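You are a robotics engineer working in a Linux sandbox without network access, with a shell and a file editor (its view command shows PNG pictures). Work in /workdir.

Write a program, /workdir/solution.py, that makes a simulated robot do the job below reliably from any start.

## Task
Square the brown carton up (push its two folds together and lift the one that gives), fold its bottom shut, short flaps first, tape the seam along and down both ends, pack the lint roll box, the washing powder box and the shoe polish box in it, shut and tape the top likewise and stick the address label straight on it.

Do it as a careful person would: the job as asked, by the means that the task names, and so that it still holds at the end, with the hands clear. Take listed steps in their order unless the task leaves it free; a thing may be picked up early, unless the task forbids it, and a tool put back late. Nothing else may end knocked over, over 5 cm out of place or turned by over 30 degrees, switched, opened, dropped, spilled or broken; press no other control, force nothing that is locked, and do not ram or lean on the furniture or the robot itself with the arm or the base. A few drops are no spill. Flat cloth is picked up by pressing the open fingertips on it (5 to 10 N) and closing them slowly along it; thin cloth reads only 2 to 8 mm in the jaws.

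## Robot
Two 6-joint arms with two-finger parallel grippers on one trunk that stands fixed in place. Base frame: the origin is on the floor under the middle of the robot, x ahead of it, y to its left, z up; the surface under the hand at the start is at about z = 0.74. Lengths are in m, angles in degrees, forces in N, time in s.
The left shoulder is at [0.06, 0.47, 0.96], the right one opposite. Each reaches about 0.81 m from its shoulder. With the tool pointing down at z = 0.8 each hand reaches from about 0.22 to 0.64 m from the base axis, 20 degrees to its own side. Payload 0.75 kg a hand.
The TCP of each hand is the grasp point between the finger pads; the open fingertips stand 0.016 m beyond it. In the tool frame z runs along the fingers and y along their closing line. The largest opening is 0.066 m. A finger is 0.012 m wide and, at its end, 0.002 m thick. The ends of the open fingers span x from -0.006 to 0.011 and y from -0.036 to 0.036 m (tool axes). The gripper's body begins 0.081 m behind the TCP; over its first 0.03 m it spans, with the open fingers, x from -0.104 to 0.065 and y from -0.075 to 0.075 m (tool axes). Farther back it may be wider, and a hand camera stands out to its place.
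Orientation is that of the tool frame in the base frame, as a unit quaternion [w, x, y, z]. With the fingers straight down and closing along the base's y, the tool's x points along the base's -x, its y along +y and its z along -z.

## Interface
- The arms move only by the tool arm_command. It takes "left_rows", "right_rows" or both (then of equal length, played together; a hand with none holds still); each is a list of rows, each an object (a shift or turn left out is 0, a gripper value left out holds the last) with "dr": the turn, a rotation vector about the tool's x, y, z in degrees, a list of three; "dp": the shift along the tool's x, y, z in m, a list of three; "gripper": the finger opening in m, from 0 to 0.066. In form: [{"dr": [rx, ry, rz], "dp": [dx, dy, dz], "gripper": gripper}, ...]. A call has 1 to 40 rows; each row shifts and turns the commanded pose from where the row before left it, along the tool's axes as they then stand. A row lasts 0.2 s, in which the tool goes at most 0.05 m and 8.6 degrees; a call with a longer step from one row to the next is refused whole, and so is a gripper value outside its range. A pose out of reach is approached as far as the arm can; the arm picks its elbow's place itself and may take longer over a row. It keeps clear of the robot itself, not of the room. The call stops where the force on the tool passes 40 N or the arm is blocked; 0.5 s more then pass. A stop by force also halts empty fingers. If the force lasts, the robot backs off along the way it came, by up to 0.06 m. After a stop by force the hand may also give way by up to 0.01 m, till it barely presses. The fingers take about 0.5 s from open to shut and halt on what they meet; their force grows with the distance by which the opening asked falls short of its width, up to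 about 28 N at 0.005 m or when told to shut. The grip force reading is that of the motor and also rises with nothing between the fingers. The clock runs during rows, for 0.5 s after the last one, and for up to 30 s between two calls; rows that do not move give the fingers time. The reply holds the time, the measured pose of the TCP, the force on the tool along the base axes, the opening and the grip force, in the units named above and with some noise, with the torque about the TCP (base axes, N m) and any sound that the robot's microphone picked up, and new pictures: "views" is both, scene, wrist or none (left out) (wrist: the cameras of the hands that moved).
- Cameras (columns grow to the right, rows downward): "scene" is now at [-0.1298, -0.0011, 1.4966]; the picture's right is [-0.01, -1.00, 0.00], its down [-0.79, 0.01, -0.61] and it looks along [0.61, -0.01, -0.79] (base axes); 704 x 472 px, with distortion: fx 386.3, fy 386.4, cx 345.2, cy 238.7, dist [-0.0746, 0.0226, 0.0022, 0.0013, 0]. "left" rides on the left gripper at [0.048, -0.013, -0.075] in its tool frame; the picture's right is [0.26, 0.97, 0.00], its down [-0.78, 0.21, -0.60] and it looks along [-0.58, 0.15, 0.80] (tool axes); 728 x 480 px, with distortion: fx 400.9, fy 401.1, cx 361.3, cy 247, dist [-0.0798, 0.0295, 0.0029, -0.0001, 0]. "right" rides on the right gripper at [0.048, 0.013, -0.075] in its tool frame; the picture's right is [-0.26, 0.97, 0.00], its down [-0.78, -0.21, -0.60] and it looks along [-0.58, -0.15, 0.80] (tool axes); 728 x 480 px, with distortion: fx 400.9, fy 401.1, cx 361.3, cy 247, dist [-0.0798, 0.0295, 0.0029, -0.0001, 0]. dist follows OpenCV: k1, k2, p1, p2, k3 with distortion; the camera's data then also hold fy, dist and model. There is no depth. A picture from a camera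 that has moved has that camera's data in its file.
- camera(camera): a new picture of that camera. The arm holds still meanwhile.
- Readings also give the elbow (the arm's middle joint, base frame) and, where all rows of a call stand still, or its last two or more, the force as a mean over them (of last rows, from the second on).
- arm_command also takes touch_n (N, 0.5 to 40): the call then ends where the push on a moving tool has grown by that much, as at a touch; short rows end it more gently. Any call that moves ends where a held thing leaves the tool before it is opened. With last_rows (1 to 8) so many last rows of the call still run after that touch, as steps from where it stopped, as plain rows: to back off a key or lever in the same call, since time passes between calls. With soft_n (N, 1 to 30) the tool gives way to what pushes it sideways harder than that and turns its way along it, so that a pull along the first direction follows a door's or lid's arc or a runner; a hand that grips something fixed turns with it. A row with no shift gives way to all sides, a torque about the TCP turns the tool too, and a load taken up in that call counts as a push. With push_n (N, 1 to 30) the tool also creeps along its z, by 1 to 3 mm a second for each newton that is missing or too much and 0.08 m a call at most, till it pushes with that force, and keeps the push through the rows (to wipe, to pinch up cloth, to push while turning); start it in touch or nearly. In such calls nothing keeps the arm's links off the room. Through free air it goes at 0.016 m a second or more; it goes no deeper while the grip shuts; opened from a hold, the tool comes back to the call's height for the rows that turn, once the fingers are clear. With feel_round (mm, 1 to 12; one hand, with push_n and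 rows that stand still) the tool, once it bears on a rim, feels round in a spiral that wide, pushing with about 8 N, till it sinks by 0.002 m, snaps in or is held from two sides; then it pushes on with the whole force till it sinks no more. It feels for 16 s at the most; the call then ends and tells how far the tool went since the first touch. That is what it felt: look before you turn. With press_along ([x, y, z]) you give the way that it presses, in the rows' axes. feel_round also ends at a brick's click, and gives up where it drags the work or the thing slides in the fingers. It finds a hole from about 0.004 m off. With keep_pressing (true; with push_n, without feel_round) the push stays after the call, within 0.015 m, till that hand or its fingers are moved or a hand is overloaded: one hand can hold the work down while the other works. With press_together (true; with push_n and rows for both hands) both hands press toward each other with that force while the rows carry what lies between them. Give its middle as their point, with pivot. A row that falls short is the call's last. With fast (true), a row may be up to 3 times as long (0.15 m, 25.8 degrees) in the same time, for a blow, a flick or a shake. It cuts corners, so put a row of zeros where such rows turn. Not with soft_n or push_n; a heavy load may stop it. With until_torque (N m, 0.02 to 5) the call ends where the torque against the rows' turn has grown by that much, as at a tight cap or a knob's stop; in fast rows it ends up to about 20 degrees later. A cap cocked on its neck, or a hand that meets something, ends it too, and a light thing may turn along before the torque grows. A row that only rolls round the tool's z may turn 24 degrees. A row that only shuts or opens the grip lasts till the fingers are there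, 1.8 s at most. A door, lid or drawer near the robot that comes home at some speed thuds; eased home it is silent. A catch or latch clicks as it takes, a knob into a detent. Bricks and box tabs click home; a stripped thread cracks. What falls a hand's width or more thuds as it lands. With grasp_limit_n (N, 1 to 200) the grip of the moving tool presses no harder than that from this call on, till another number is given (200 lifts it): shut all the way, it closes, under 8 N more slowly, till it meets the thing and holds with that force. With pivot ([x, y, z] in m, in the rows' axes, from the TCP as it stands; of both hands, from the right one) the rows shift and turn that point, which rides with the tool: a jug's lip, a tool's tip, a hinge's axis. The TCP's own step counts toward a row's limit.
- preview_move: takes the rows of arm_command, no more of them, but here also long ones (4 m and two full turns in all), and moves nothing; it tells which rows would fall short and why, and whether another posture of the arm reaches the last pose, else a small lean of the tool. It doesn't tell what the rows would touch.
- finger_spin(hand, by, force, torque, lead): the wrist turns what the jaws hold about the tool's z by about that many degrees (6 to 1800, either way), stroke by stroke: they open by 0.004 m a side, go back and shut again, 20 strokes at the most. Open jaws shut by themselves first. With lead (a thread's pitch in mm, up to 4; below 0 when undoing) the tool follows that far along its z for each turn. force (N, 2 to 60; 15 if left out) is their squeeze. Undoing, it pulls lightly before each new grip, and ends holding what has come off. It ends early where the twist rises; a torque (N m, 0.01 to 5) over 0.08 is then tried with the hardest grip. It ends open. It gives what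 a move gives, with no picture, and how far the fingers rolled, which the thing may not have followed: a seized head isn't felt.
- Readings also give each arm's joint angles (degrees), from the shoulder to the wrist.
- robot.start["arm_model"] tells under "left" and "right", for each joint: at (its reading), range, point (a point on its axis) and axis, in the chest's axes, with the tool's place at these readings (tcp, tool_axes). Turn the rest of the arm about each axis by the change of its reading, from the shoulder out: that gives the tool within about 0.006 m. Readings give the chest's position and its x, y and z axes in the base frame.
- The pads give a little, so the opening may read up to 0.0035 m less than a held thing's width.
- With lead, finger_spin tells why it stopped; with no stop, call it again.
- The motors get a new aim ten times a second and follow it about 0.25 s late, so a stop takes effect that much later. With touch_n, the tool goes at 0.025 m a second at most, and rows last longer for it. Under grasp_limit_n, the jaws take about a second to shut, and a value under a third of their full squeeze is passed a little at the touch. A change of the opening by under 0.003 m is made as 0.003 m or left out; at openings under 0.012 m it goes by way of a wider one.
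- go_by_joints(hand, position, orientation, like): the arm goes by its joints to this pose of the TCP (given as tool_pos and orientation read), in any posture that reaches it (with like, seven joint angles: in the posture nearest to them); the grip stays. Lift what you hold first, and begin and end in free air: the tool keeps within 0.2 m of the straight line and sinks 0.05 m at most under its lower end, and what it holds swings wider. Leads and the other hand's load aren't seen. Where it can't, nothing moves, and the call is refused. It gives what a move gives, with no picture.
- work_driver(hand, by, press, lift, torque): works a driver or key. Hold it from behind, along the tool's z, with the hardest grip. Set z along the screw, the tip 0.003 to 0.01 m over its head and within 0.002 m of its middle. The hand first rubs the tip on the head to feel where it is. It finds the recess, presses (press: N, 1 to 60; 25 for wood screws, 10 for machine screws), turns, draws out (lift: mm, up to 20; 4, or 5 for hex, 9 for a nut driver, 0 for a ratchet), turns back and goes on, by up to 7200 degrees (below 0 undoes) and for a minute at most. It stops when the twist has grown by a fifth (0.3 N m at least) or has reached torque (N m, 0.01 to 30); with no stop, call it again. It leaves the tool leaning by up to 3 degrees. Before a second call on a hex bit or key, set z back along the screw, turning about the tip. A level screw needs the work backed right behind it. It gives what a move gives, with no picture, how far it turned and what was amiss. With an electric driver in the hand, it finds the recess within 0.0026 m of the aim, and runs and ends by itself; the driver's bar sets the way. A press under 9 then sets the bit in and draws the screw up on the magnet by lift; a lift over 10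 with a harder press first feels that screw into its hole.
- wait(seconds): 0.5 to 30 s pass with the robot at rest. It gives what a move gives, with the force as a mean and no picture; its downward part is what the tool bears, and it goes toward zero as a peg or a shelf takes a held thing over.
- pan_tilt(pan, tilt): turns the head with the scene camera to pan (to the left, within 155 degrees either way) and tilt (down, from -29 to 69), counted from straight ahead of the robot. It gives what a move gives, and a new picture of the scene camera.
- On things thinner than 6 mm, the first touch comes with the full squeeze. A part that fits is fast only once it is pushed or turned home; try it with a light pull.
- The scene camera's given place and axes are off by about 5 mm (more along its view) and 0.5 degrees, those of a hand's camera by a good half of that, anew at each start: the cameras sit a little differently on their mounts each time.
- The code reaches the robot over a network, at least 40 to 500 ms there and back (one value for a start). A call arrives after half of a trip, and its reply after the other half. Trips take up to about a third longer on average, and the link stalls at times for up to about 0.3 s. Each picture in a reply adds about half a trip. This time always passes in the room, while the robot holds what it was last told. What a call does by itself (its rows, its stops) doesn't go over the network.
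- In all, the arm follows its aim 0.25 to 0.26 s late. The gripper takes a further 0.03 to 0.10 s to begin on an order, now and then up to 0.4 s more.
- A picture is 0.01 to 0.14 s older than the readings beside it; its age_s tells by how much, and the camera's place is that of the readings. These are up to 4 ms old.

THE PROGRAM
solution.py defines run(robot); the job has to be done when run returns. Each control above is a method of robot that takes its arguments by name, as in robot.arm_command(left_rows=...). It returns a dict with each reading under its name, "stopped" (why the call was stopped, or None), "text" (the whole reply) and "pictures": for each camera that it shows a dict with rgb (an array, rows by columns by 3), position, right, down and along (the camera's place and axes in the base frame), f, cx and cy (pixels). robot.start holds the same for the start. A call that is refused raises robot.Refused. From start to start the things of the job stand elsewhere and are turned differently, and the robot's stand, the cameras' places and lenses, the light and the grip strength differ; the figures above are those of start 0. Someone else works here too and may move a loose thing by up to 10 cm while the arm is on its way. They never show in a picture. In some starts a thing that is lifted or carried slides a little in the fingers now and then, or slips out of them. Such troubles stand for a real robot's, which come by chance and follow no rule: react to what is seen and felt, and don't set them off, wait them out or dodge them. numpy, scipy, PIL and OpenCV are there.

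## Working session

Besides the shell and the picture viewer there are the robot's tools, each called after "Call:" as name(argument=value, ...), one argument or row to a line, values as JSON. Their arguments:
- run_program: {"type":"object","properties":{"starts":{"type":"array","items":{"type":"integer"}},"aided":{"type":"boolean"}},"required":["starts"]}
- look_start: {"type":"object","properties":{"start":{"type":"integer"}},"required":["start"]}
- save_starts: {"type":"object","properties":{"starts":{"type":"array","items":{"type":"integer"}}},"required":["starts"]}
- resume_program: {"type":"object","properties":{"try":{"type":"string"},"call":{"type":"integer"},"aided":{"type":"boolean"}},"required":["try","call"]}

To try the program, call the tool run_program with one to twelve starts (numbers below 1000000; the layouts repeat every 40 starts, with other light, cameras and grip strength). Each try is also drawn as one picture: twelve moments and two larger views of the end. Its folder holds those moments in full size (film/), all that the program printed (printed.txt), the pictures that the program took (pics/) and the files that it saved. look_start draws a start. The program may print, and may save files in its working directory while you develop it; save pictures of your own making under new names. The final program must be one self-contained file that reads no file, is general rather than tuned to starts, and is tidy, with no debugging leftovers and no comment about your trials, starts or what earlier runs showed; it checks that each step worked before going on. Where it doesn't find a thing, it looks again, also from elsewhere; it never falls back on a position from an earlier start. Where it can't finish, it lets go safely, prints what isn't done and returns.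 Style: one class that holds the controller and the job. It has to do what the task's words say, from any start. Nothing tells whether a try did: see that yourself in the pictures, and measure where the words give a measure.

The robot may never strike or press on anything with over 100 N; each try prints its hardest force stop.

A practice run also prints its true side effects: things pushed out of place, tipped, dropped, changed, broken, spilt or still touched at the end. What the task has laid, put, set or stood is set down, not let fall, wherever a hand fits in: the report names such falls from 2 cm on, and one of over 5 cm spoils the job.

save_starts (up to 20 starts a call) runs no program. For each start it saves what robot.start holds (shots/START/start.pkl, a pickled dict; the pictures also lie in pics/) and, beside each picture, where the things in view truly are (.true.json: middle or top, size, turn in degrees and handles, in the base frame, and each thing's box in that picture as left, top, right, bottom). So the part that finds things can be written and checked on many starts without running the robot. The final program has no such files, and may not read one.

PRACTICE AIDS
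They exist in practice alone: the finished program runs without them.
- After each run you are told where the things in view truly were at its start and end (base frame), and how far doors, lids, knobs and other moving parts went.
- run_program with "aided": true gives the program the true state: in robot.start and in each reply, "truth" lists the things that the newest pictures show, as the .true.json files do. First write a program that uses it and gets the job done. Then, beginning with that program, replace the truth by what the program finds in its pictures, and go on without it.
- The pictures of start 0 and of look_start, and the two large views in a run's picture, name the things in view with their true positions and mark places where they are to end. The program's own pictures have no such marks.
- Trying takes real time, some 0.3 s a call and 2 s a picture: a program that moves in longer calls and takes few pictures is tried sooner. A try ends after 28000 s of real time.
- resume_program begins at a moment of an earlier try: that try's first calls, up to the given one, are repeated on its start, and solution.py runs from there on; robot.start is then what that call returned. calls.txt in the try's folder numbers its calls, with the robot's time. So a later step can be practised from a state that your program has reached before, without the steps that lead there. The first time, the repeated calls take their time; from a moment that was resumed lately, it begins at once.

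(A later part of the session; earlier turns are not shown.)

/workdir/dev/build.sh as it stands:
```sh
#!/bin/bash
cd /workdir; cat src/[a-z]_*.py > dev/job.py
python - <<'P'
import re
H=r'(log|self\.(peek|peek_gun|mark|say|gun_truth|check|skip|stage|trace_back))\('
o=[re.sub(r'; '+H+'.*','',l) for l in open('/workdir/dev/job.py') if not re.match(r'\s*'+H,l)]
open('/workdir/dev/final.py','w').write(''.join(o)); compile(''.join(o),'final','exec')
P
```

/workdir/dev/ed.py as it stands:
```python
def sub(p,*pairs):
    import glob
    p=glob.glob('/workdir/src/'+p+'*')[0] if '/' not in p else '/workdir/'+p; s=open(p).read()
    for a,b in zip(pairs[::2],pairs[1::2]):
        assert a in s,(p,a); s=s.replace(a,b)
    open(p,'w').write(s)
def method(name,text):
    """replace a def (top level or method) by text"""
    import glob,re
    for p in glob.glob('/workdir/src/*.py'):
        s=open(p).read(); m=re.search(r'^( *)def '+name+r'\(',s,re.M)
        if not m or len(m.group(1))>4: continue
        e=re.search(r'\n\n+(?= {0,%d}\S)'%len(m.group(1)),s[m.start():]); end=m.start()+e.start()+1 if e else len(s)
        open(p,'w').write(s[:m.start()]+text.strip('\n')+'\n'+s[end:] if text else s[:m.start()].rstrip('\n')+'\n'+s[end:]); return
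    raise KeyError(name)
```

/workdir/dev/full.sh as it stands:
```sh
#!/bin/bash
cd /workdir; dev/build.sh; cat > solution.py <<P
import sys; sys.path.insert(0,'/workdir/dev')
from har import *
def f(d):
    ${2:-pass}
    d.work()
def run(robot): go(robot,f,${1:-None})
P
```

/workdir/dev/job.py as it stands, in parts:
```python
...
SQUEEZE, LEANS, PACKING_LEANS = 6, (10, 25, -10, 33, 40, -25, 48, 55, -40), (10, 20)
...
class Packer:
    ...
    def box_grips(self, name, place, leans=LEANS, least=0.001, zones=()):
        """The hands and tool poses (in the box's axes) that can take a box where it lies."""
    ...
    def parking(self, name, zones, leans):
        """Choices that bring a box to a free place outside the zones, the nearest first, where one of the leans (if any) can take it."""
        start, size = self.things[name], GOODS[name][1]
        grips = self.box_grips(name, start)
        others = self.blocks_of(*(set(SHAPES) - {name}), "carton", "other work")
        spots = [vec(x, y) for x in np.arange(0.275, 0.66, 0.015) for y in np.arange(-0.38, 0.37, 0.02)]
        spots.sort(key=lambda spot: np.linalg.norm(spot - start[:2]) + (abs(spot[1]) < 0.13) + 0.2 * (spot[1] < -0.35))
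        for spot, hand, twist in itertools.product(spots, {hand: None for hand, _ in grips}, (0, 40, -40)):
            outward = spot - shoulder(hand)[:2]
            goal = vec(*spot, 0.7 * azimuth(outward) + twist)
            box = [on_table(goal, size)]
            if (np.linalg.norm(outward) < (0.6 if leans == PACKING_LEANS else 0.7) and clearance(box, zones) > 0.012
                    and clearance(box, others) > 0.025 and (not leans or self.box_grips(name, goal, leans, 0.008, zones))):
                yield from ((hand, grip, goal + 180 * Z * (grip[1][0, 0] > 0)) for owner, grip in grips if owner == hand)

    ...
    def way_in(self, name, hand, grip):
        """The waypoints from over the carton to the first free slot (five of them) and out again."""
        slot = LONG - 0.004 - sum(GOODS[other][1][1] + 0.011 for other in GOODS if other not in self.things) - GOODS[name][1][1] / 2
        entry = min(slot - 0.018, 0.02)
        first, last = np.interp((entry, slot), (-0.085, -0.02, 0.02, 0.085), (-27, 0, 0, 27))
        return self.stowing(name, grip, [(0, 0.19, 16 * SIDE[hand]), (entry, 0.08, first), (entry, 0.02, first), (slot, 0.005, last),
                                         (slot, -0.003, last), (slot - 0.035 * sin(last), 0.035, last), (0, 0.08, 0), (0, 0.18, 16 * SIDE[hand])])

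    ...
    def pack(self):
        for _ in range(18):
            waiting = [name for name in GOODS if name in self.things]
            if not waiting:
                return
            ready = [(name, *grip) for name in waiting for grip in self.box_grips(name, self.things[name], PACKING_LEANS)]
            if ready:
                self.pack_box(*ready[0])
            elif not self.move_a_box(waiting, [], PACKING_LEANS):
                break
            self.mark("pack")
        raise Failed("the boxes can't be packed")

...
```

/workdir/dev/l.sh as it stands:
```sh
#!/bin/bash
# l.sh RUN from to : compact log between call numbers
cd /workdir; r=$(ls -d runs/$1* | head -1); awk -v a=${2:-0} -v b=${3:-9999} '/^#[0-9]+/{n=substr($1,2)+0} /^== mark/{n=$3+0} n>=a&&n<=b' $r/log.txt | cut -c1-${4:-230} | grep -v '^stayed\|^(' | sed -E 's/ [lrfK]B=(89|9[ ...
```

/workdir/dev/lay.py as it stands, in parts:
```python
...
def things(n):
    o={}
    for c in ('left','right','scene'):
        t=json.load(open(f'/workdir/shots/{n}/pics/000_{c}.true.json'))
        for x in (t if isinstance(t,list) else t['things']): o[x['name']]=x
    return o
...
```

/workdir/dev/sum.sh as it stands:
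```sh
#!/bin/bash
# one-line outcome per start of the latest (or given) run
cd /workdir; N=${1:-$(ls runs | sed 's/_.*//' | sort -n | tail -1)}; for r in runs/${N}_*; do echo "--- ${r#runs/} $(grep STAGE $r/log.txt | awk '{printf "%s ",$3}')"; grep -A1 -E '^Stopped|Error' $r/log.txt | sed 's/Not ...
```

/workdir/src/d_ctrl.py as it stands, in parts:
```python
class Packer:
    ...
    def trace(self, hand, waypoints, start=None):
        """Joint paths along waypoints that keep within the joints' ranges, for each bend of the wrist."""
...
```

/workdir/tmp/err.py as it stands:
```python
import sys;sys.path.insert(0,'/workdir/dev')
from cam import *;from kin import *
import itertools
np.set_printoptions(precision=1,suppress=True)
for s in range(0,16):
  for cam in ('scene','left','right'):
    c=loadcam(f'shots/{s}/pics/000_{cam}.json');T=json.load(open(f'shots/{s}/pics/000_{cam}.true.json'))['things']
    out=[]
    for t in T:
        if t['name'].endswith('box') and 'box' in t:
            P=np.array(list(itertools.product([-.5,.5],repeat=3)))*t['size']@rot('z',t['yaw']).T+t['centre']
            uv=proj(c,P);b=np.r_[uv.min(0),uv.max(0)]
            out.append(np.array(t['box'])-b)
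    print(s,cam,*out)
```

View /workdir/tmp/m.png

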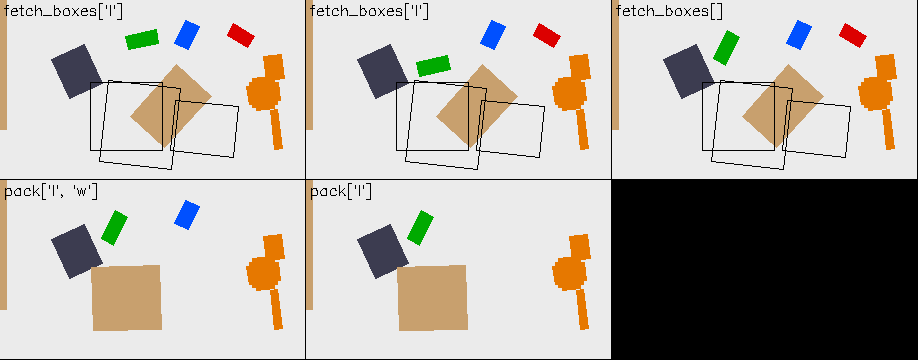

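```bash
cd /workdir/dev && python - <<'E'
from ed import *
sub('f_','for y in np.arange(-0.38, 0.37, 0.02)]','for y in np.arange(-0.38, -0.11 if leans == LEANS else 0.37, 0.02)]')
sub('j_','''            ready = [(name, *grip) for name in waiting for grip in self.box_grips(name, self.things[name], PACKING_LEANS)]
''','''            ready = [(name, hand, grip) for name in waiting for hand, grip in self.box_grips(name, self.things[name], PACKING_LEANS)
                     if self.trace(hand, self.way_in(name, hand, grip))]
''')
E
./build.sh && export OMP_NUM_THREADS=1 && python dry.py 1 27 13 32 15 23 12; cd ..; dev/full.sh; (cd dev; nohup python dry.py 2 > ../tmp/dry2.txt 2>&1 &)
```

```text
13: cs cw sl Pll Pwl Psr 
32: sf Pwr cs Psr sl Plr 
27: sf sl sl cl Pll Psr cw Pwr 
15: cs cw Pwr Psr sl Plr 
23: sf cw ss ss ss ss cs Pll Pwl Psl 
12: cs sf sw sw sw sw cw Pll Pwl Psr 
```

Call:
run_program(
  starts=[41,42,44,72,79,7],
  aided=true,
)

```text
start 41: the program ran to its end; ended at 177 s after 113 calls; force stops 0; side effects: none; picture: runs/134_start41/film.png
truly, at the start (base frame, m): brown carton middle [0.373, -0.047, 0.742], turned -82.0 degrees; lint roll box middle [0.618, -0.058, 0.763], turned 70.0 degrees; brown carton inside top [0.329, -0.053, 0.818], turned -82.0 degrees; washing powder box middle [0.633, -0.165, 0.76], turned -129.0 degrees; shoe polish box middle [0.637, -0.282, 0.758], turned -104.0 degrees; address label middle [0.43, 0.187, 0.815], turned -129.0 degrees; label feeder middle [0.45, 0.171, 0.777], turned -129.0 degrees; brown carton left top flap middle [0.452, 0.0, 0.748], turned to 0.0 degrees (shut 90.0, open 0.0); brown carton left wall middle [0.368, -0.012, 0.748], turned to 2.0 degrees (shut 90.0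, open 0.0); brown carton front top flap middle [0.461, -0.034, 0.742], turned to 0.0 degrees (shut 90.0, open 0.0); brown carton left bottom flap middle [0.284, -0.024, 0.748], turned to 0.0 degrees (shut 90.0, open 0.0); brown carton back bottom flap middle [0.307, -0.208, 0.751], turned to 0.0 degrees (shut 90.0, open 0.0); brown carton front bottom flap middle [0.285, -0.06, 0.742], turned to 0.0 degrees (shut 90.0, open 0.0); brown carton back wall middle [0.395, -0.195, 0.751], turned to 178.0 degrees (shut 90.0, open 0.0); brown carton back top flap middle [0.483, -0.182, 0.751], turned to 0.0 degrees (shut 90.0, open 0.0); red tape gun middle [0.434, -0.442, 0.769], turned -5.0 degrees
truly, at the end (base frame, m): brown carton middle [0.341, -0.064, 0.742], turned -75.0 degrees; lint roll box middle [0.618, -0.058, 0.763], turned 70.0 degrees; brown carton inside top [0.297, -0.075, 0.818], turned -75.0 degrees; washing powder box middle [0.633, -0.165, 0.76], turned -129.0 degrees; shoe polish box middle [0.637, -0.282, 0.758], turned -104.0 degrees; address label middle [0.43, 0.187, 0.815], turned -129.0 degrees; red tape gun middle [0.434, -0.442, 0.769], turned -5.0 degrees; twin castor middle [0.555, 0.508, 0.784], turned -90.0 degrees; twin castor middle [0.555, 0.432, 0.784], turned -90.0 degrees; twin castor middle [0.635, 0.508, 0.784], turned -90.0 degrees; castor block middle [0.595, 0.48, 0.753], turned -90.0 degrees; twin castor middle [0.635, 0.432, 0.784], turned -90.0 degrees
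truly, parts that move: brown carton left top flap turns from 90 (shut) to 0 (open) degrees: 0 at the start, 0 to 0 on the way, 0 at the end; brown carton left wall turns from 90 (shut) to 0 (open) degrees: 2 at the start, 2 to 2 on the way, 2 at the end; brown carton front top flap turns from 90 (shut) to 0 (open) degrees: 0 at the start, 0 to 0 on the way, 0 at the end; brown carton left bottom flap turns from 90 (shut) to 0 (open) degrees: 0 at the start, 0 to 0 on the way, 0 at the end; brown carton back bottom flap turns from 90 (shut) to 0 (open) degrees: 0 at the start, 0 to 0 on the way, 0 at the end; brown carton front bottom flap turns from 90 (shut) to 0 (open) degrees: 0 at the start, 0 to 0 on the way, 0 at the end; brown carton back wall turns from 90 (shut) to 0 (open) degrees: 178 at the start, 178 to 178 on the way, 178 at the end; brown carton back top flap turns from 90 (shut) to 0 (open) degrees: 0 at the start, 0 to 0 on the way, 0 at the end

start 42: the program ran to its end; ended at 1410 s after 821 calls; force stops 0; side effects: none; picture: runs/134_start42/film.png
truly, at the start (base frame, m): brown carton middle [0.333, -0.04, 0.742], turned -79.0 degrees; lint roll box middle [0.531, 0.092, 0.763], turned -105.0 degrees; brown carton inside top [0.289, -0.048, 0.818], turned -79.0 degrees; washing powder box middle [0.551, -0.062, 0.76], turned -91.0 degrees; shoe polish box middle [0.542, -0.24, 0.758], turned -143.0 degrees; address label middle [0.355, 0.229, 0.815], turned -69.0 degrees; label feeder middle [0.38, 0.238, 0.777], turned -69.0 degrees; brown carton left wall middle [0.326, -0.006, 0.748], turned to 2.0 degrees (shut 90.0, open 0.0); brown carton left top flap middle [0.41, 0.01, 0.748], turned to 0.0 degrees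 (shut 90.0, open 0.0); brown carton left bottom flap middle [0.243, -0.021, 0.748], turned to 0.0 degrees (shut 90.0, open 0.0); brown carton front top flap middle [0.42, -0.023, 0.742], turned to 0.0 degrees (shut 90.0, open 0.0); brown carton back wall middle [0.361, -0.187, 0.751], turned to 178.0 degrees (shut 90.0, open 0.0); brown carton back bottom flap middle [0.273, -0.204, 0.751], turned to 0.0 degrees (shut 90.0, open 0.0); brown carton front bottom flap middle [0.245, -0.057, 0.742], turned to 0.0 degrees (shut 90.0, open 0.0); brown carton back top flap middle [0.448, -0.171, 0.751], turned to 0.0 degrees (shut 90.0, open 0.0); red tape gun middle [0.438, -0.385, 0.769], turned -5.0 degrees
truly, at the end (base frame, m): brown carton middle [0.338, -0.195, 0.866], turned -45.0 degrees; lint roll box middle [0.57, 0.157, 0.763], turned -152.0 degrees; brown carton inside top [0.392, -0.141, 0.911], turned -45.0 degrees; washing powder box middle [0.617, -0.136, 0.76], turned -63.0 degrees; shoe polish box middle [0.585, -0.273, 0.758], turned 153.0 degrees; address label middle [0.355, 0.229, 0.815], turned -69.0 degrees; twin castor middle [0.455, 0.482, 0.784], turned -90.0 degrees; twin castor middle [0.455, 0.559, 0.784], turned -90.0 degrees; twin castor middle [0.535, 0.482, 0.784], turned -90.0 degrees; twin castor middle [0.535, 0.558, 0.784], turned -90.0 degrees; red tape gun middle [0.43, -0.398, 0.769], turned -9.0 degrees; castor block middle [0.495, 0.53, 0.753], turned -90.0 degrees; brown carton front bottom flap middle [0.365, -0.168, 0.917], turned to 90.3 degrees (shut 90.0, open 0.0); label feeder middle [0.38, 0.238, 0.777], turned -69.0 degrees; brown carton back bottom flap middle [0.422, -0.116, 0.917], turned to 90.3 degrees (shut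 90.0, open 0.0)
truly, parts that move: brown carton left wall turns from 90 (shut) to 0 (open) degrees: 2 at the start, 2 to 135 on the way, 88.6 at the end; brown carton left top flap turns from 90 (shut) to 0 (open) degrees: 0 at the start, 0 to 0 on the way, 0 at the end; brown carton left bottom flap turns from 90 (shut) to 0 (open) degrees: 0 at the start, -11.9 to 101.8 on the way, 90 at the end; brown carton front top flap turns from 90 (shut) to 0 (open) degrees: 0 at the start, -2.4 to 5.8 on the way, 0.4 at the end; brown carton back wall turns from 90 (shut) to 0 (open) degrees: 178 at the start, 45 to 178 on the way, 91.4 at the end; brown carton back bottom flap turns from 90 (shut) to 0 (open) degrees: 0 at the start, -6.4 to 90.3 on the way, 90.3 at the end; brown carton front bottom flap turns from 90 (shut) to 0 (open) degrees: 0 at the start, -1.5 to 90.9 on the way, 90.3 at the end; brown carton back top flap turns from 90 (shut) to 0 (open) degrees: 0 at the start, -0.4 to 9.7 on the way, 4.4 at the end

start 44: the program ran to its end; ended at 941 s after 497 calls; force stops 0; side effects: none; picture: runs/134_start44/film.png
truly, at the start (base frame, m): lint roll box middle [0.339, 0.14, 0.763], turned -41.0 degrees; brown carton inside top [0.266, -0.085, 0.818], turned -95.0 degrees; washing powder box middle [0.515, -0.089, 0.76], turned 51.0 degrees; shoe polish box middle [0.523, -0.299, 0.758], turned -10.0 degrees; address label middle [0.465, 0.137, 0.815], turned -71.0 degrees; label feeder middle [0.49, 0.146, 0.777], turned -71.0 degrees; brown carton left top flap middle [0.398, -0.061, 0.748], turned to 0.0 degrees (shut 90.0, open 0.0); brown carton left wall middle [0.313, -0.054, 0.748], turned to 2.0 degrees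 (shut 90.0, open 0.0); brown carton back top flap middle [0.386, -0.245, 0.751], turned to 0.0 degrees (shut 90.0, open 0.0); twin castor middle [0.455, 0.382, 0.784], turned -90.0 degrees; brown carton back wall middle [0.297, -0.238, 0.751], turned to 178.0 degrees (shut 90.0, open 0.0); brown carton front top flap middle [0.399, -0.096, 0.742], turned to 0.0 degrees (shut 90.0, open 0.0); brown carton left bottom flap middle [0.228, -0.046, 0.748], turned to 0.0 degrees (shut 90.0, open 0.0); twin castor middle [0.535, 0.382, 0.784], turned -90.0 degrees; brown carton back bottom flap middle [0.209, -0.231, 0.751], turned to 0.0 degrees (shut 90.0, open 0.0); red tape gun middle [0.373, -0.442, 0.769], turned -1.0 degrees
truly, at the end (base frame, m): brown carton middle [0.328, -0.207, 0.866], turned -41.0 degrees; lint roll box middle [0.306, 0.182, 0.763], turned -85.0 degrees; brown carton inside top [0.378, -0.149, 0.911], turned -41.0 degrees; washing powder box middle [0.601, -0.138, 0.76], turned 112.0 degrees; shoe polish box middle [0.548, -0.322, 0.758], turned -38.0 degrees; address label middle [0.465, 0.137, 0.815], turned -71.0 degrees; twin castor middle [0.455, 0.459, 0.784], turned -90.0 degrees; twin castor middle [0.455, 0.382, 0.784], turned -90.0 degrees; red tape gun middle [0.441, -0.467, 0.769], turned -9.0 degrees; twin castor middle [0.535, 0.458, 0.784], turned -90.0 degrees; brown carton front bottom flap middle [0.348, -0.184, 0.94], turned to 52.8 degrees (shut 90.0, open 0.0); twin castor middle [0.535, 0.382, 0.784], turned -90.0 degrees; castor block middle [0.495, 0.43, 0.753], turned -90.0 degrees; brown carton right bottom flap middle [0.438, -0.198, 0.907], turned to 98.7 degrees (shut 90.0, open 0.0); brown carton back bottom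 flap middle [0.413, -0.118, 0.94], turned to 53.3 degrees (shut 90.0, open 0.0); brown carton front top flap middle [0.329, -0.206, 0.778], turned to 2.0 degrees (shut 90.0, open 0.0)
truly, parts that move: brown carton left top flap turns from 90 (shut) to 0 (open) degrees: 0 at the start, -0.6 to 0 on the way, -0.6 at the end; brown carton left wall turns from 90 (shut) to 0 (open) degrees: 2 at the start, 2 to 131.4 on the way, 87.4 at the end; brown carton back top flap turns from 90 (shut) to 0 (open) degrees: 0 at the start, -1.3 to 7 on the way, 0.4 at the end; brown carton back wall turns from 90 (shut) to 0 (open) degrees: 178 at the start, 48.6 to 178 on the way, 92.6 at the end; brown carton front top flap turns from 90 (shut) to 0 (open) degrees: 0 at the start, -3.3 to 5.1 on the way, 2 at the end; brown carton left bottom flap turns from 90 (shut) to 0 (open) degrees: 0 at the start, -13.7 to 101.1 on the way, 88.8 at the end; brown carton back bottom flap turns from 90 (shut) to 0 (open) degrees: 0 at the start, -25.1 to 90.3 on the way, 53.3 at the end; brown carton front bottom flap turns from 90 (shut) to 0 (open) degrees: 0 at the start, -1.5 to 90.6 on the way, 52.8 at the end

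start 72: the program ran to its end; ended at 1061 s after 576 calls; force stops 0; side effects: none; picture: runs/134_start72/film.png
truly, at the start (base frame, m): brown carton middle [0.453, -0.081, 0.742], turned -91.0 degrees; lint roll box middle [0.633, -0.08, 0.765], turned 51.0 degrees; brown carton inside top [0.409, -0.08, 0.818], turned -91.0 degrees; washing powder box middle [0.632, -0.195, 0.76], turned -71.0 degrees; shoe polish box middle [0.643, -0.304, 0.758], turned 29.0 degrees; address label middle [0.433, 0.133, 0.815], turned -104.0 degrees; brown carton back bottom flap middle [0.362, -0.229, 0.751], turned to 0.0 degrees (shut 90.0, open 0.0); brown carton back wall middle [0.451, -0.23, 0.751], turned to 178.0 degrees (shut 90.0, open 0.0); brown carton front bottom flap middle [0.364, -0.079, 0.742], turned to 0.0 degrees (shut 90.0, open 0.0); brown carton left bottom flap middle [0.369, -0.044, 0.748], turned to 0.0 degrees (shut 90.0, open 0.0); brown carton back top flap middle [0.54, -0.232, 0.751], turned to 0.0 degrees (shut 90.0, open 0.0); brown carton left wall middle [0.454, -0.045, 0.748], turned to 2.0 degrees (shut 90.0, open 0.0); label feeder middle [0.458, 0.127, 0.777], turned -104.0 degrees; brown carton front top flap middle [0.542, -0.082, 0.742], turned to -0.0 degrees (shut 90.0, open 0.0); red tape gun middle [0.429, -0.477, 0.769], turned 17.0 degrees; brown carton left top flap middle [0.539, -0.047, 0.748], turned to 0.0 degrees (shut 90.0, open 0.0)
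truly, at the end (base frame, m): brown carton middle [0.398, -0.047, 0.792], turned -91.0 degrees; lint roll box middle [0.631, -0.079, 0.763], turned 51.0 degrees; washing powder box middle [0.342, 0.022, 0.767], turned -93.0 degrees; shoe polish box middle [0.643, -0.304, 0.758], turned 29.0 degrees; address label middle [0.433, 0.133, 0.815], turned -104.0 degrees; red tape gun middle [0.42, -0.485, 0.769], turned 16.0 degrees; twin castor middle [0.555, 0.458, 0.784], turned -90.0 degrees; twin castor middle [0.555, 0.382, 0.784], turned -90.0 degrees; brown carton right top flap middle [0.32, -0.16, 0.877], turned to -0.1 degrees (shut 90.0, open 0.0); twin castor middle [0.635, 0.458, 0.784], turned -90.0 degrees; castor block middle [0.595, 0.43, 0.753], turned -90.0 degrees; twin castor middle [0.635, 0.382, 0.784], turned -90.0 degrees
truly, parts that move: brown carton back bottom flap turns from 90 (shut) to 0 (open) degrees: 0 at the start, -19.7 to 90.3 on the way, 90.1 at the end; brown carton back wall turns from 90 (shut) to 0 (open) degrees: 178 at the start, 48.8 to 178 on the way, 91.4 at the end; brown carton front bottom flap turns from 90 (shut) to 0 (open) degrees: 0 at the start, -1.5 to 91 on the way, 90.1 at the end; brown carton left bottom flap turns from 90 (shut) to 0 (open) degrees: 0 at the start, -14.5 to 115.4 on the way, 89.8 at the end; brown carton back top flap turns from 90 (shut) to 0 (open) degrees: 0 at the start, -0.8 to 4.5 on the way, -0.6 at the end; brown carton left wall turns from 90 (shut) to 0 (open) degrees: 2 at the start, 2 to 131.2 on the way, 88.6 at the end; brown carton front top flap turns from 90 (shut) to 0 (open) degrees: -0 at the start, -82 to 3.7 on the way, -41.6 at the end; brown carton left top flap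 turns from 90 (shut) to 0 (open) degrees: 0 at the start, -14.7 to 0 on the way, -0.9 at the end

start 79: the program ran to its end; ended at 2093 s after 1175 calls; force stops 0; side effects: none; picture: runs/134_start79/film.png
truly, at the start (base frame, m): brown carton middle [0.296, -0.041, 0.742], turned -91.0 degrees; lint roll box middle [0.515, -0.108, 0.763], turned -94.0 degrees; brown carton inside top [0.251, -0.04, 0.818], turned -91.0 degrees; washing powder box middle [0.58, -0.287, 0.76], turned 177.0 degrees; shoe polish box middle [0.485, -0.291, 0.758], turned -5.0 degrees; address label middle [0.442, 0.122, 0.815], turned -60.0 degrees; brown carton back top flap middle [0.381, -0.194, 0.751], turned to 0.0 degrees (shut 90.0, open 0.0); red tape gun middle [0.474, -0.493, 0.769], turned -11.0 degrees; label feeder middle [0.465, 0.134, 0.777], turned -60.0 degrees; brown carton left top flap middle [0.381, -0.008, 0.748], turned to 0.0 degrees (shut 90.0, open 0.0); brown carton left wall middle [0.296, -0.006, 0.748], turned to 2.0 degrees (shut 90.0, open 0.0); brown carton back wall middle [0.292, -0.191, 0.751], turned to 178.0 degrees (shut 90.0, open 0.0); brown carton front top flap middle [0.384, -0.044, 0.742], turned to 0.0 degrees (shut 90.0, open 0.0); brown carton left bottom flap middle [0.212, -0.004, 0.748], turned to 0.0 degrees (shut 90.0, open 0.0); brown carton back bottom flap middle [0.203, -0.189, 0.751], turned to 0.0 degrees (shut 90.0, open 0.0); twin castor middle [0.455, 0.383, 0.784], turned -90.0 degrees
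truly, at the end (base frame, m): address label middle [0.41, -0.131, 0.845], turned -134.0 degrees; twin castor middle [0.455, 0.459, 0.784], turned -90.0 degrees; red tape gun middle [0.438, -0.503, 0.769], turned -19.0 degrees; twin castor middle [0.455, 0.383, 0.784], turned -90.0 degrees; twin castor middle [0.535, 0.459, 0.784], turned -90.0 degrees; twin castor middle [0.535, 0.383, 0.784], turned -90.0 degrees; castor block middle [0.495, 0.43, 0.753], turned -90.0 degrees; brown carton back top flap middle [0.362, -0.173, 0.843], turned to 90.2 degrees (shut 90.0, open 0.0); brown carton back wall middle [0.334, -0.2, 0.792], turned to 90.5 degrees (shut 90.0, open 0.0)
truly, parts that move: brown carton back top flap turns from 90 (shut) to 0 (open) degrees: 0 at the start, -1.6 to 90.7 on the way, 90.2 at the end; brown carton left top flap turns from 90 (shut) to 0 (open) degrees: 0 at the start, -16.3 to 99.8 on the way, 90 at the end; brown carton left wall turns from 90 (shut) to 0 (open) degrees: 2 at the start, 2 to 132 on the way, 89.5 at the end; brown carton back wall turns from 90 (shut) to 0 (open) degrees: 178 at the start, 48 to 178 on the way, 90.5 at the end; brown carton front top flap turns from 90 (shut) to 0 (open) degrees: 0 at the start, -85 to 90.3 on the way, 90.3 at the end; brown carton left bottom flap turns from 90 (shut) to 0 (open) degrees: 0 at the start, -13.2 to 100.1 on the way, 89.7 at the end; brown carton back bottom flap turns from 90 (shut) to 0 (open) degrees: 0 at the start, -19.9 to 90.3 on the way, 90 at the end; brown carton front bottom flap turns from 90 (shut) to 0 (open) degrees: 0 at the start, -1.5 to 90.9 on the way, 90 at the end

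start 7: the program ran to its end; ended at 1235 s after 571 calls; force stops 0; side effects: none; picture: runs/134_start7/film.png
truly, at the start (base frame, m): lint roll box middle [0.578, -0.03, 0.763], turned -51.0 degrees; brown carton inside top [0.31, -0.045, 0.818], turned -90.0 degrees; washing powder box middle [0.578, -0.162, 0.76], turned -83.0 degrees; shoe polish box middle [0.558, -0.306, 0.758], turned 154.0 degrees; address label middle [0.5, 0.17, 0.815], turned -90.0 degrees; brown carton back wall middle [0.355, -0.195, 0.751], turned to 178.0 degrees (shut 90.0, open 0.0); brown carton back bottom flap middle [0.266, -0.195, 0.751], turned to 0.0 degrees (shut 90.0, open 0.0); brown carton back top flap middle [0.444, -0.195, 0.751], turned to 0.0 degrees (shut 90.0, open 0.0); twin castor middle [0.505, 0.508, 0.784], turned -90.0 degrees; twin castor middle [0.585, 0.508, 0.784], turned -90.0 degrees; twin castor middle [0.505, 0.432, 0.784], turned -90.0 degrees; red tape gun middle [0.394, -0.453, 0.769], turned 5.0 degrees; brown carton front bottom flap middle [0.266, -0.045, 0.742], turned to 0.0 degrees (shut 90.0, open 0.0); brown carton front top flap middle [0.444, -0.045, 0.742], turned to 0.0 degrees (shut 90.0, open 0.0); brown carton left wall middle [0.355, -0.01, 0.748], turned to 2.0 degrees (shut 90.0, open 0.0); brown carton left bottom flap middle [0.27, -0.01, 0.748], turned to 0.0 degrees (shut 90.0, open 0.0)
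truly, at the end (base frame, m): brown carton middle [0.339, -0.199, 0.866], turned -46.0 degrees; lint roll box middle [0.578, -0.03, 0.763], turned -51.0 degrees; brown carton inside top [0.394, -0.146, 0.911], turned -46.0 degrees; washing powder box middle [0.598, -0.185, 0.76], turned -31.0 degrees; shoe polish box middle [0.558, -0.306, 0.758], turned 154.0 degrees; address label middle [0.5, 0.17, 0.815], turned -90.0 degrees; red tape gun middle [0.368, -0.456, 0.769], turned 9.0 degrees; twin castor middle [0.505, 0.508, 0.784], turned -90.0 degrees; twin castor middle [0.505, 0.432, 0.784], turned -90.0 degrees; twin castor middle [0.585, 0.508, 0.784], turned -90.0 degrees; twin castor middle [0.585, 0.432, 0.784], turned -90.0 degrees; brown carton front bottom flap middle [0.367, -0.173, 0.917], turned to 90.2 degrees (shut 90.0, open 0.0); castor block middle [0.545, 0.48, 0.753], turned -90.0 degrees; brown carton back bottom flap middle [0.427, -0.123, 0.917], turned to 90.3 degrees (shut 90.0, open 0.0)
truly, parts that move: brown carton back wall turns from 90 (shut) to 0 (open) degrees: 178 at the start, 45 to 178 on the way, 92.6 at the end; brown carton back bottom flap turns from 90 (shut) to 0 (open) degrees: 0 at the start, -8.2 to 90.3 on the way, 90.3 at the end; brown carton back top flap turns from 90 (shut) to 0 (open) degrees: 0 at the start, -1.4 to 3.6 on the way, 2 at the end; brown carton front bottom flap turns from 90 (shut) to 0 (open) degrees: 0 at the start, 0 to 90.5 on the way, 90.2 at the end; brown carton front top flap turns from 90 (shut) to 0 (open) degrees: 0 at the start, -1.5 to 3.1 on the way, -0.3 at the end; brown carton left wall turns from 90 (shut) to 0 (open) degrees: 2 at the start, 2 to 135 on the way, 87.4 at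 the end; brown carton left bottom flap turns from 90 (shut) to 0 (open) degrees: 0 at the start, -11.7 to 98.7 on the way, 90 at the end; brown carton left top flap turns from 90 (shut) to 0 (open) degrees: 0 at the start, 0 to 0 on the way, -0 at the end
```

```bash
cd /workdir; dev/sum.sh; grep -E 'FAIL|\[|OVER|Err' tmp/dry2.txt; dev/l.sh 134_start41 50 | tail -20
```

```text
--- 134_start41 86 
Stopped: the left arm can't reach its work. 
approach < open_up < square_up < work
== mark 113 FAILED t=175
--- 134_start42 86 380 396 520 
Stopped: the tape doesn't cover the seam and both ends. 
tape < work
tape [0.85 0.85 0.   0.5 ]
tape [0.9 0.9 0.  1. ]
tape [0.9  0.9  0.05 1.  ]
tape < work
== mark 818 FAILED t=1405
--- 134_start44 86 293 309 428 
Stopped: the tape doesn't take on the far end. 
tape_far_end < lay_tape < tape < work
tape_far_end < lay_tape < tape < work
== mark 482 FAILED t=895
--- 134_start7 86 133 146 262 
Stopped: the tape doesn't cover the seam and both ends. 
tape < work
tape [0.8  0.75 0.15 0.  ]
tape [0.8 0.8 1.  0.6]
tape [0.9  0.95 1.   0.6 ]
tape < work
== mark 568 FAILED t=1228
--- 134_start72 86 139 153 266 351 418 
Stopped: the boxes can't be packed. 
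pack < fill < work
tape [1. 1. 1. 1.]
== mark 576 FAILED t=1060
--- 134_start79 86 215 230 345 633 734 890 1030 1114 1172 
tape [0.85 0.85 1.   1.  ]
tape [0.85 0.85 1.   1.  ]
tape [0.95 0.9  1.   1.  ]
tape [1. 1. 1. 1.]
18: cs sf sl cl Pll Pwr Psr [fold.l.label-3]
== mark 86 STAGE1 t=125
refine flat [.385 -.119 98] [.001 .001 .168] .232
slid flat [.384 -.12 98] [.36 -.135 102. ]
#105 T C[.341 -.064 .742] y-75 t0 lw=2
Stopped: the left arm can't reach its work. Not done: square the carton up stand it up fold the bottom tape the bottom turn it over pack the boxes fold the top tape the top stick the label on
approach < open_up < square_up < work
#113 T box:[.618 -.058 .763] y70 t0 box:[.633 -.165 .76] y-129 t0 box:[.637 -.282 .758] y-104 t0 C[.341 -.064 .742] y-75 t0 gun:[.434 -.442 .769] y-5 t0 label:[.43 .187 .815] y-129 t0 lw=2
== mark 113 FAILED t=175
```

```bash
cd /workdir; dev/l.sh 134_start7 240 470 170
```

```text
#241 T KB=14 KT=2 C[.341 -.203 .866] y-45 lw=87 rB=100
#243 T KB=77 KT=2 C[.342 -.203 .866] y-45 lw=87 rB=100
#245 T KB=40 KT=2 C[.342 -.203 .866] y-45 lw=87 rB=100
press [4.374 4.651 -3.816]
#259 T KB=88 KT=2 C[.342 -.203 .866] y-45 lw=87 rB=100
#261 T KT=2 C[.342 -.202 .866] y-45 lw=87 rB=100
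== mark 262 STAGE4 t=530
refine gun [.396 -.449 5.566] [-. -.004 .377] .420
pinch .022
gun [49 .368 .671 -.017 -.002] .379
#284 T gun sw 49 play .3 grip [-.012 -.008 -.004]  [-.172 -.048 .038] lean -1 C [.394 -.15 ] -45 90 w0.021 e [0 0 -2]
== mark 284 ready t=586
#285 T C[.34 -.204 .866] y-45 lw=87 rB=100
#287 T gun sw 49 play .9 grip [-.009 -.008 -.004]  [-.167 -.004 .038] lean 15 C [.394 -.15 ] -45 90 w0.021 e [-1 0 -2]
gun [50 .315 -.489 -.016 -.001] .475
#289 T gun sw 49 play .9 grip [-.009 -.008 -.004]  [-.167 -.004 .038] lean 15 C [.394 -.15 ] -45 90 w0.021 e [-1 0 -2]
#291 T gun sw 49 play .5 grip [-.01 -.008 -.005]  [-.168 -.005 -.047] lean 18 C [.394 -.15 ] -45 90 w0.021 e [-1 0 -2]
#294 T gun sw 49 play -9.7 grip [-.012 -.006 -.005]  [-.13 -.001 -.054] lean 16 C [.394 -.15 ] -45 90 w0.024 e [4 -6 1]
lead .011 .001
#296 T gun sw 50 play -10 grip [-.012 -.007 -.004]  [-.13 -.001 -.018] lean 14 C [.394 -.15 ] -45 90 w0.025 e [2 -7 5]
#298 T gun sw 47 play -11 grip [-.016 -.008 -.007]  [-.129 -.009 -.06 ] lean 15 C [.394 -.15 ] -45 90 w0.025 e [2 -5 0]
lead .008 .001
#299 heard: rip
#300 T gun sw 48 play -13 grip [-.017 -.008 -.007]  [-.129 -.005 -.026] lean 12 C [.394 -.15 ] -45 90 w0.027 e [4 -9 5]
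lead .017 .000
#302 T gun sw 48 play -12 grip [-.017 -.008 -.007]  [-.13 -.005 -.01 ] lean 12 C [.394 -.15 ] -45 90 w0.026 e [3 -8 4]
lead .015 .001
#304 T gun sw 49 play -12 grip [-.017 -.008 -.007]  [-.13 -.005 -.003] lean 12 C [.394 -.15 ] -45 90 w0.026 e [3 -8 3]
lead .015 .002
#306 T gun sw 49 play -11 grip [-.017 -.008 -.007]  [-.124 -.005 .006] lean 14 C [.394 -.15 ] -45 90 w0.025 e [3 -8 1]
lead .015 .003
#308 T gun sw 45 play -.1 grip [-.018 -.007 -.01 ]  [-.073 -.016 .03 ] lean 25 C [.394 -.15 ] -45 90 w0.021 e [6 -14 2]
lead .024 .004
#309 heard: snap rip
#310 T gun sw 45 play 3.1 grip [-.019 -.007 -.01 ]  [-.078 -.011 .01 ] lean 22 C [.394 -.15 ] -45 90 w0.022 e [0 0 2]
lead .001 -.001
#311 heard: rip
#312 T gun sw 48 play 6.4 grip [-.018 -.007 -.009]  [-.019 .003 .011] lean 24 C [.394 -.15 ] -45 90 w0.023 e [-1 1 8]
== mark 312 half t=629
gun [49 4.759 -2.249 -.025 -.006] .369
#314 T gun sw 48 play 6.4 grip [-.018 -.007 -.009]  [-.019 .003 .011] lean 24 C [.394 -.15 ] -45 90 w0.023 e [-1 1 8]
#321 heard: rip
#323 T gun sw 49 play .8 grip [-.025 -.004 -.004]  [.1 .003 .01 ] lean -47 C [.394 -.15 ] -45 90 w0.021 e [3 -1 11]
== mark 323 edge t=659
lead .012 -.018
#325 T gun sw 49 play .7 grip [-.024 -.004 -.004]  [.104 .001 .01 ] lean -51 C [.394 -.15 ] -45 90 w0.021 e [0 -1 6]
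lead .005 -.009
#326 heard: snap rip
#327 T gun sw 48 play .9 grip [-.026 -.001 -.004]  [.125 -.003 -.013] lean -73 C [.394 -.15 ] -45 90 w0.021 e [4 -1 -4]
#329 T gun sw 57 play 13 grip [-.027 .001 -.002]  [.127 .033 -.039] lean -66 C [.394 -.15 ] -45 90 w0.025 e [-1 2 -3]
#331 T gun sw 57 play 13 grip [-.027 . -.002]  [.126 .033 -.06 ] lean -67 C [.394 -.15 ] -45 90 w0.026 e [-1 2 -3]
#333 T gun sw 53 play 11 grip [-.025 -.005 -.004]  [.187 .02 -.066] lean -28 C [.394 -.15 ] -45 90 w0.024 e [-1 -1 4]
#334 heard: snap
#340 T C[.34 -.204 .866] y-45 gun:[.386 -.453 .772] y6 t2 lw=88 rB=100
carton [.393 -.148 136 -4.033 ] .355
#348 T C[.34 -.204 .866] y-45 lw=88 rB=100
tape [.8 .75 .15 . ]
#357 T C[.34 -.204 .866] y-45 lw=88 rB=100
press [.958 2.193 -4.792]
#362 T C[.34 -.204 .866] y-45 lw=88 rB=100
#364 T KT=2 C[.34 -.202 .866] y-45 lw=88 rB=100
refine gun [.388 -.449 7.162] [-.007 . 1.596] .372
pinch .022
gun [47 .739 -.193 -.016 -.003] .359
#389 T gun sw 46 play .0 grip [-.011 -.007 -.006]  [-.174 -.057 .037] lean -2 C [.394 -.148] -45 90 w0.021 e [-1 -3 1]
== mark 389 ready t=829
#390 T KT=2 C[.34 -.202 .866] y-45 lw=87 rB=100
#392 T gun sw 47 play .4 grip [-.009 -.008 -.006]  [-.169 -.006 .035] lean 15 C [.394 -.148] -45 90 w0.021 e [-1 -1 -1]
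gun [47 2.761 .041 -.013 -.002] .477
#394 T gun sw 47 play .4 grip [-.009 -.008 -.006]  [-.169 -.006 .035] lean 15 C [.394 -.148] -45 90 w0.021 e [-1 -1 -1]
#396 T gun sw 46 play .3 grip [-.008 -.007 -.007]  [-.175 -.008 -.051] lean 15 C [.394 -.148] -45 90 w0.021 e [0 -1 -2]
#399 T gun sw 46 play -6.7 grip [-.009 -.006 -.006]  [-.13 -.008 -.053] lean 17 C [.394 -.148] -45 90 w0.023 e [3 -7 1]
lead .010 .001
#401 T gun sw 46 play -9.1 grip [-.01 -.007 -.007]  [-.131 -.003 -.021] lean 14 C [.394 -.148] -45 90 w0.024 e [4 -8 6]
#403 T gun sw 43 play -10 grip [-.014 -.007 -.008]  [-.132 -.017 -.062] lean 14 C [.394 -.148] -45 90 w0.025 e [1 -6 1]
lead .008 .001
#404 heard: rip
#405 T gun sw 43 play -10 grip [-.014 -.008 -.008]  [-.129 -.015 -.026] lean 12 C [.394 -.148] -45 90 w0.025 e [2 -8 5]
lead .016 .001
#407 T gun sw 43 play -10 grip [-.015 -.008 -.008]  [-.131 -.017 -.011] lean 12 C [.394 -.148] -45 90 w0.025 e [2 -8 4]
lead .015 .001
#409 T gun sw 43 play -10 grip [-.014 -.008 -.008]  [-.131 -.017 -.005] lean 12 C [.394 -.148] -45 90 w0.025 e [2 -8 4]
lead .014 .000
#411 T gun sw 43 play -9.1 grip [-.014 -.008 -.008]  [-.125 -.018 .004] lean 13 C [.394 -.148] -45 90 w0.024 e [3 -8 3]
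lead .015 .001
#413 T gun sw 42 play -.7 grip [-.015 -.006 -.01 ]  [-.084 -.019 .025] lean 22 C [.394 -.148] -45 90 w0.021 e [6 -15 3]
lead .024 .003
#415 T gun sw 42 play 4.4 grip [-.015 -.008 -.01 ]  [-.085 -.016 .013] lean 21 C [.394 -.148] -45 90 w0.022 e [-1 1 -2]
lead .000 .002
#416 heard: snap rip
#417 T gun sw 43 play 7.0 grip [-.014 -.008 -.009]  [-.026 -.011 .012] lean 23 C [.394 -.148] -45 90 w0.023 e [-2 2 5]
== mark 417 half t=871
gun [43 5.222 -.236 -.023 -.007] .332
#419 T gun sw 43 play 7.0 grip [-.014 -.008 -.009]  [-.026 -.011 .012] lean 23 C [.394 -.148] -45 90 w0.023 e [-2 2 5]
#426 heard: rip
#428 T gun sw 42 play .7 grip [-.02 -.003 -.005]  [.102 -. .011] lean -48 C [.393 -.148] -45 90 w0.021 e [4 -3 11]
== mark 428 edge t=901
lead .015 -.018
#430 T gun sw 43 play .6 grip [-.021 -.003 -.004]  [.101 -.001 .011] lean -52 C [.393 -.148] -45 90 w0.021 e [1 -1 7]
lead .004 -.009
#431 heard: snap rip
#432 T gun sw 43 play 1.4 grip [-.022 -.001 -.004]  [.124 -.002 -.015] lean -73 C [.393 -.148] -45 90 w0.021 e [3 -1 -2]
#433 heard: rip
#434 T gun sw 51 play 11 grip [-.022 -. -.003]  [.125 .024 -.031] lean -68 C [.393 -.148] -45 90 w0.025 e [0 -1 -2]
#435 heard: rip
#436 T gun sw 51 play 12 grip [-.022 . -.003]  [.126 .025 -.054] lean -68 C [.393 -.148] -45 90 w0.025 e [0 -1 -5]
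#438 T gun sw 47 play 9.5 grip [-.021 -.005 -.005]  [.18 .013 -.061] lean -31 C [.393 -.148] -45 90 w0.024 e [-2 -2 4]
#439 heard: snap
#445 T KT=2 C[.339 -.202 .866] y-45 gun:[.375 -.454 .771] y8 t2 lw=87 rB=100
carton [.393 -.146 136 -4.126 ] .354
#453 T KT=2 C[.339 -.202 .866] y-45 lw=87 rB=100
tape [.8 .8 1. .6]
#462 T C[.339 -.202 .866] y-45 lw=87 rB=100
press [1.531 2.602 -4.785]
#466 T C[.339 -.202 .866] y-45 lw=87 rB=100
#468 T KT=4 C[.341 -.198 .866] y-46 lw=87 rB=100
refine gun [.377 -.451 7.531] [-.011 -.002 .368] .374
pinch .022
gun [54 .172 1.844 -.012 -.001] .362
```

```bash
cd /workdir/dev; cat crop.py pics.py off.py kept.py
```

```text
from off import *
import glob
run=sys.argv[1]; run=glob.glob(f'/workdir/runs/{run}*')[0].split('/')[-1]; K=load(run); z=float(sys.argv[3]) if len(sys.argv)>3 else 2
I=eval(sys.argv[2]) if sys.argv[2]!='all' else range(len(K)); ims=[]; r=int(sys.argv[5]) if len(sys.argv)>5 else 75
for i in I:
    n,v,t,e,s=K[i] if abs(i)<len(K) and sys.argv[2][0]!='(' else min(K,key=lambda k:abs(k[0]-i))
    if v['camera']!='scene': ims.append(cv2.resize(v['rgb'],None,fx=2*r*z/480,fy=2*r*z/480,interpolation=cv2.INTER_AREA)); continue
    c=s[0] if s[0] is not None else (.38,-.08); u=np.clip(project(v,vec(c[0],c[1],.85)).astype(int),r,(704-r,472-r))
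    im=cv2.resize(v['rgb'][u[1]-r:u[1]+r,u[0]-r:u[0]+r],None,fx=z,fy=z,interpolation=cv2.INTER_CUBIC); cv2.putText(im,str(n),(3,14),0,.5,(0,255,255)); ims.append(im)
sheet(ims,int(sys.argv[4]) if len(sys.argv)>4 else 5)
from off import *
import glob
run=sys.argv[1]; run=glob.glob(f'/workdir/runs/{run}*')[0].split('/')[-1]; K=load(run); z=float(sys.argv[3]) if len(sys.argv)>3 else .6
I=eval(sys.argv[2]) if len(sys.argv)>2 and sys.argv[2]!='all' else range(len(K)); print([(K[i][0],K[i][1]['camera'][0]) for i in I])
sheet([cv2.resize(K[i][1]['rgb'],None,fx=z,fy=z,interpolation=cv2.INTER_AREA) for i in I],int(sys.argv[4]) if len(sys.argv)>4 else 2)
from kept import *
job.log=print
class _R: start=pickle.load(open('/workdir/shots/0/start.pkl','rb'))
def state(run=None,call=None):
    k=Packer(_R); k.say=lambda *a:None; k.peek=k.say
    if run: k.__dict__.update(pickle.loads(pickle.load(open(f'/workdir/runs/{run}/marks.pkl','rb'))[call]))
    return k
def why(h,W):
    for q in inverse(h,W[0]):
        o=[]
        for w in W:
            q=nearest(h,w,q)
            if q is None: o.append('far'); break
            o.append(' '.join(f'{x:.0f}' for x in q)+('!' if margin(q)<2 else ''))
        print(' | '.join(o))
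def best(k,h,W,**o):
    P=k.trace(h,W)
    if not P: return None
    p=max(P,key=lambda p:k.ease(h,p)); return round(float(k.ease(h,p)),2),round(float(k.room(h,p,**o).min()*1000))
def getview(run,i=-1):
    n,s,t,e,(c,th,w)=load(run)[i]; v=corrected(s,e[s['camera']]); v['colour']=log_colour(v['rgb'])-w[s['camera']]; return v,t,c
def facegap(k,h,w,opening,flaps=None,skip=10):
    c=k.carton.copy()
    if flaps is not None: c[4:]=flaps
    S=placed(np.r_[hand_spheres(opening),k.held[h]][skip:],w); g=[]
    for f in carton_model(k.height,k.lower)(c)[0]:
        u,v=f[1]-f[0],f[2]-f[1]; g.append(gap_to(S,(f.mean(0),np.c_[unit(u),unit(v),unit(np.cross(u,v))],vec(np.linalg.norm(u)/2,np.linalg.norm(v)/2,.001))))
    return round(min(g)*1000)
def brief(s,h): return f"{h[0]} {s.point(h)} e{((s.aim[h][0]-s.pose(h)[0])*1000).round().astype(int)} F{np.round(s.reading[h+'_force']).astype(int)} M{np.round(s.reading[h+'_moment'],1)} w{s.width(h):.3f} q{s.joints(h).round().astype(int)} dq{(s.aim_joints[h]-s.joints(h)).round(1)}"
import sys,pickle; sys.path.insert(0,'/workdir/dev')
from job import *
import job
np.set_printoptions(precision=3,suppress=True,linewidth=200)
def load(run):
    K=pickle.load(open(f'/workdir/runs/{run}/kept.pkl','rb'))
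    return [(n,{**v,'rgb':cv2.imdecode(v['rgb'],1)},t,e,pickle.loads(s)) for n,v,t,e,s in K]
def topview(v,z,c=(.45,0),ext=(.3,.55),res=.001):
    P=np.stack(np.meshgrid(c[0]-np.arange(-ext[0],ext[0],res),c[1]-np.arange(-ext[1],ext[1],res),[z],indexing='ij'),-1)[:,:,0]
    u=project(v,P).astype(np.float32); return cv2.remap(v['rgb'],u[...,0],u[...,1],cv2.INTER_CUBIC)
import json
from err import pnp
def startview(n,true=True):
    s=pickle.load(open(f'/workdir/shots/{n}/start.pkl','rb')); p=s['pictures']['scene']; T=json.load(open(f'/workdir/shots/{n}/pics/000_scene.true.json'))['things']
    v={**p,'camera':'scene','place':np.array(p['position']),'axes':frame(np.array(p['along']),x=np.array(p['right']))}
    if true:
        r=pnp({k:x for k,x in p.items() if k!='rgb'},[t for t in T if t['name'].endswith(('box','label','block'))],704,472)
        if r: v['axes']=from_vector(r[0][:3])@v['axes']; v['place']=v['place']+r[0][3:]/1000
    class R: start=s
    k=Packer(R); v['arms']=[k.spheres(h,k.joints(h)) for h in HANDS]
    return v,{t['name']:t for t in T}
def draw(v,edges,col=(0,255,255),crop=True,zoom=2,faces=(),pad=25):
    u=project(v,edges); H,W=v['rgb'].shape[:2]
    x0,y0=np.maximum(u.min((0,1))-pad,0).astype(int); x1,y1=np.minimum(u.max((0,1))+pad,(W,H)).astype(int)
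    im=cv2.resize(v['rgb'][y0:y1,x0:x1],None,fx=zoom,fy=zoom,interpolation=cv2.INTER_CUBIC)
    P=np.concatenate([np.linspace(a,b,int(np.linalg.norm(a-b)/.005)+1) for a,b in edges]); P=P[in_sight(v,P,faces)]
    for p in (project(v,P)-(x0,y0)+.5)*zoom-.5: cv2.circle(im,tuple(np.round(p).astype(int).tolist()),1 if zoom>2.5 else 0,col,-1)
    return im
def sheet(ims,cols,f='/workdir/tmp/m.png',h=None):
    if h: ims=[cv2.resize(i,None,fx=min(h/i.shape[0],1.5*h/i.shape[1]),fy=min(h/i.shape[0],1.5*h/i.shape[1]),interpolation=cv2.INTER_AREA) for i in ims]
    H=max(i.shape[0] for i in ims); W=max(i.shape[1] for i in ims); o=np.zeros((H*-(-len(ims)//cols),W*cols,3),np.uint8)
    for k,i in enumerate(ims): o[k//cols*H:k//cols*H+i.shape[0],k%cols*W:k%cols*W+i.shape[1]]=i
    cv2.imwrite(f,o[...,::-1])
```

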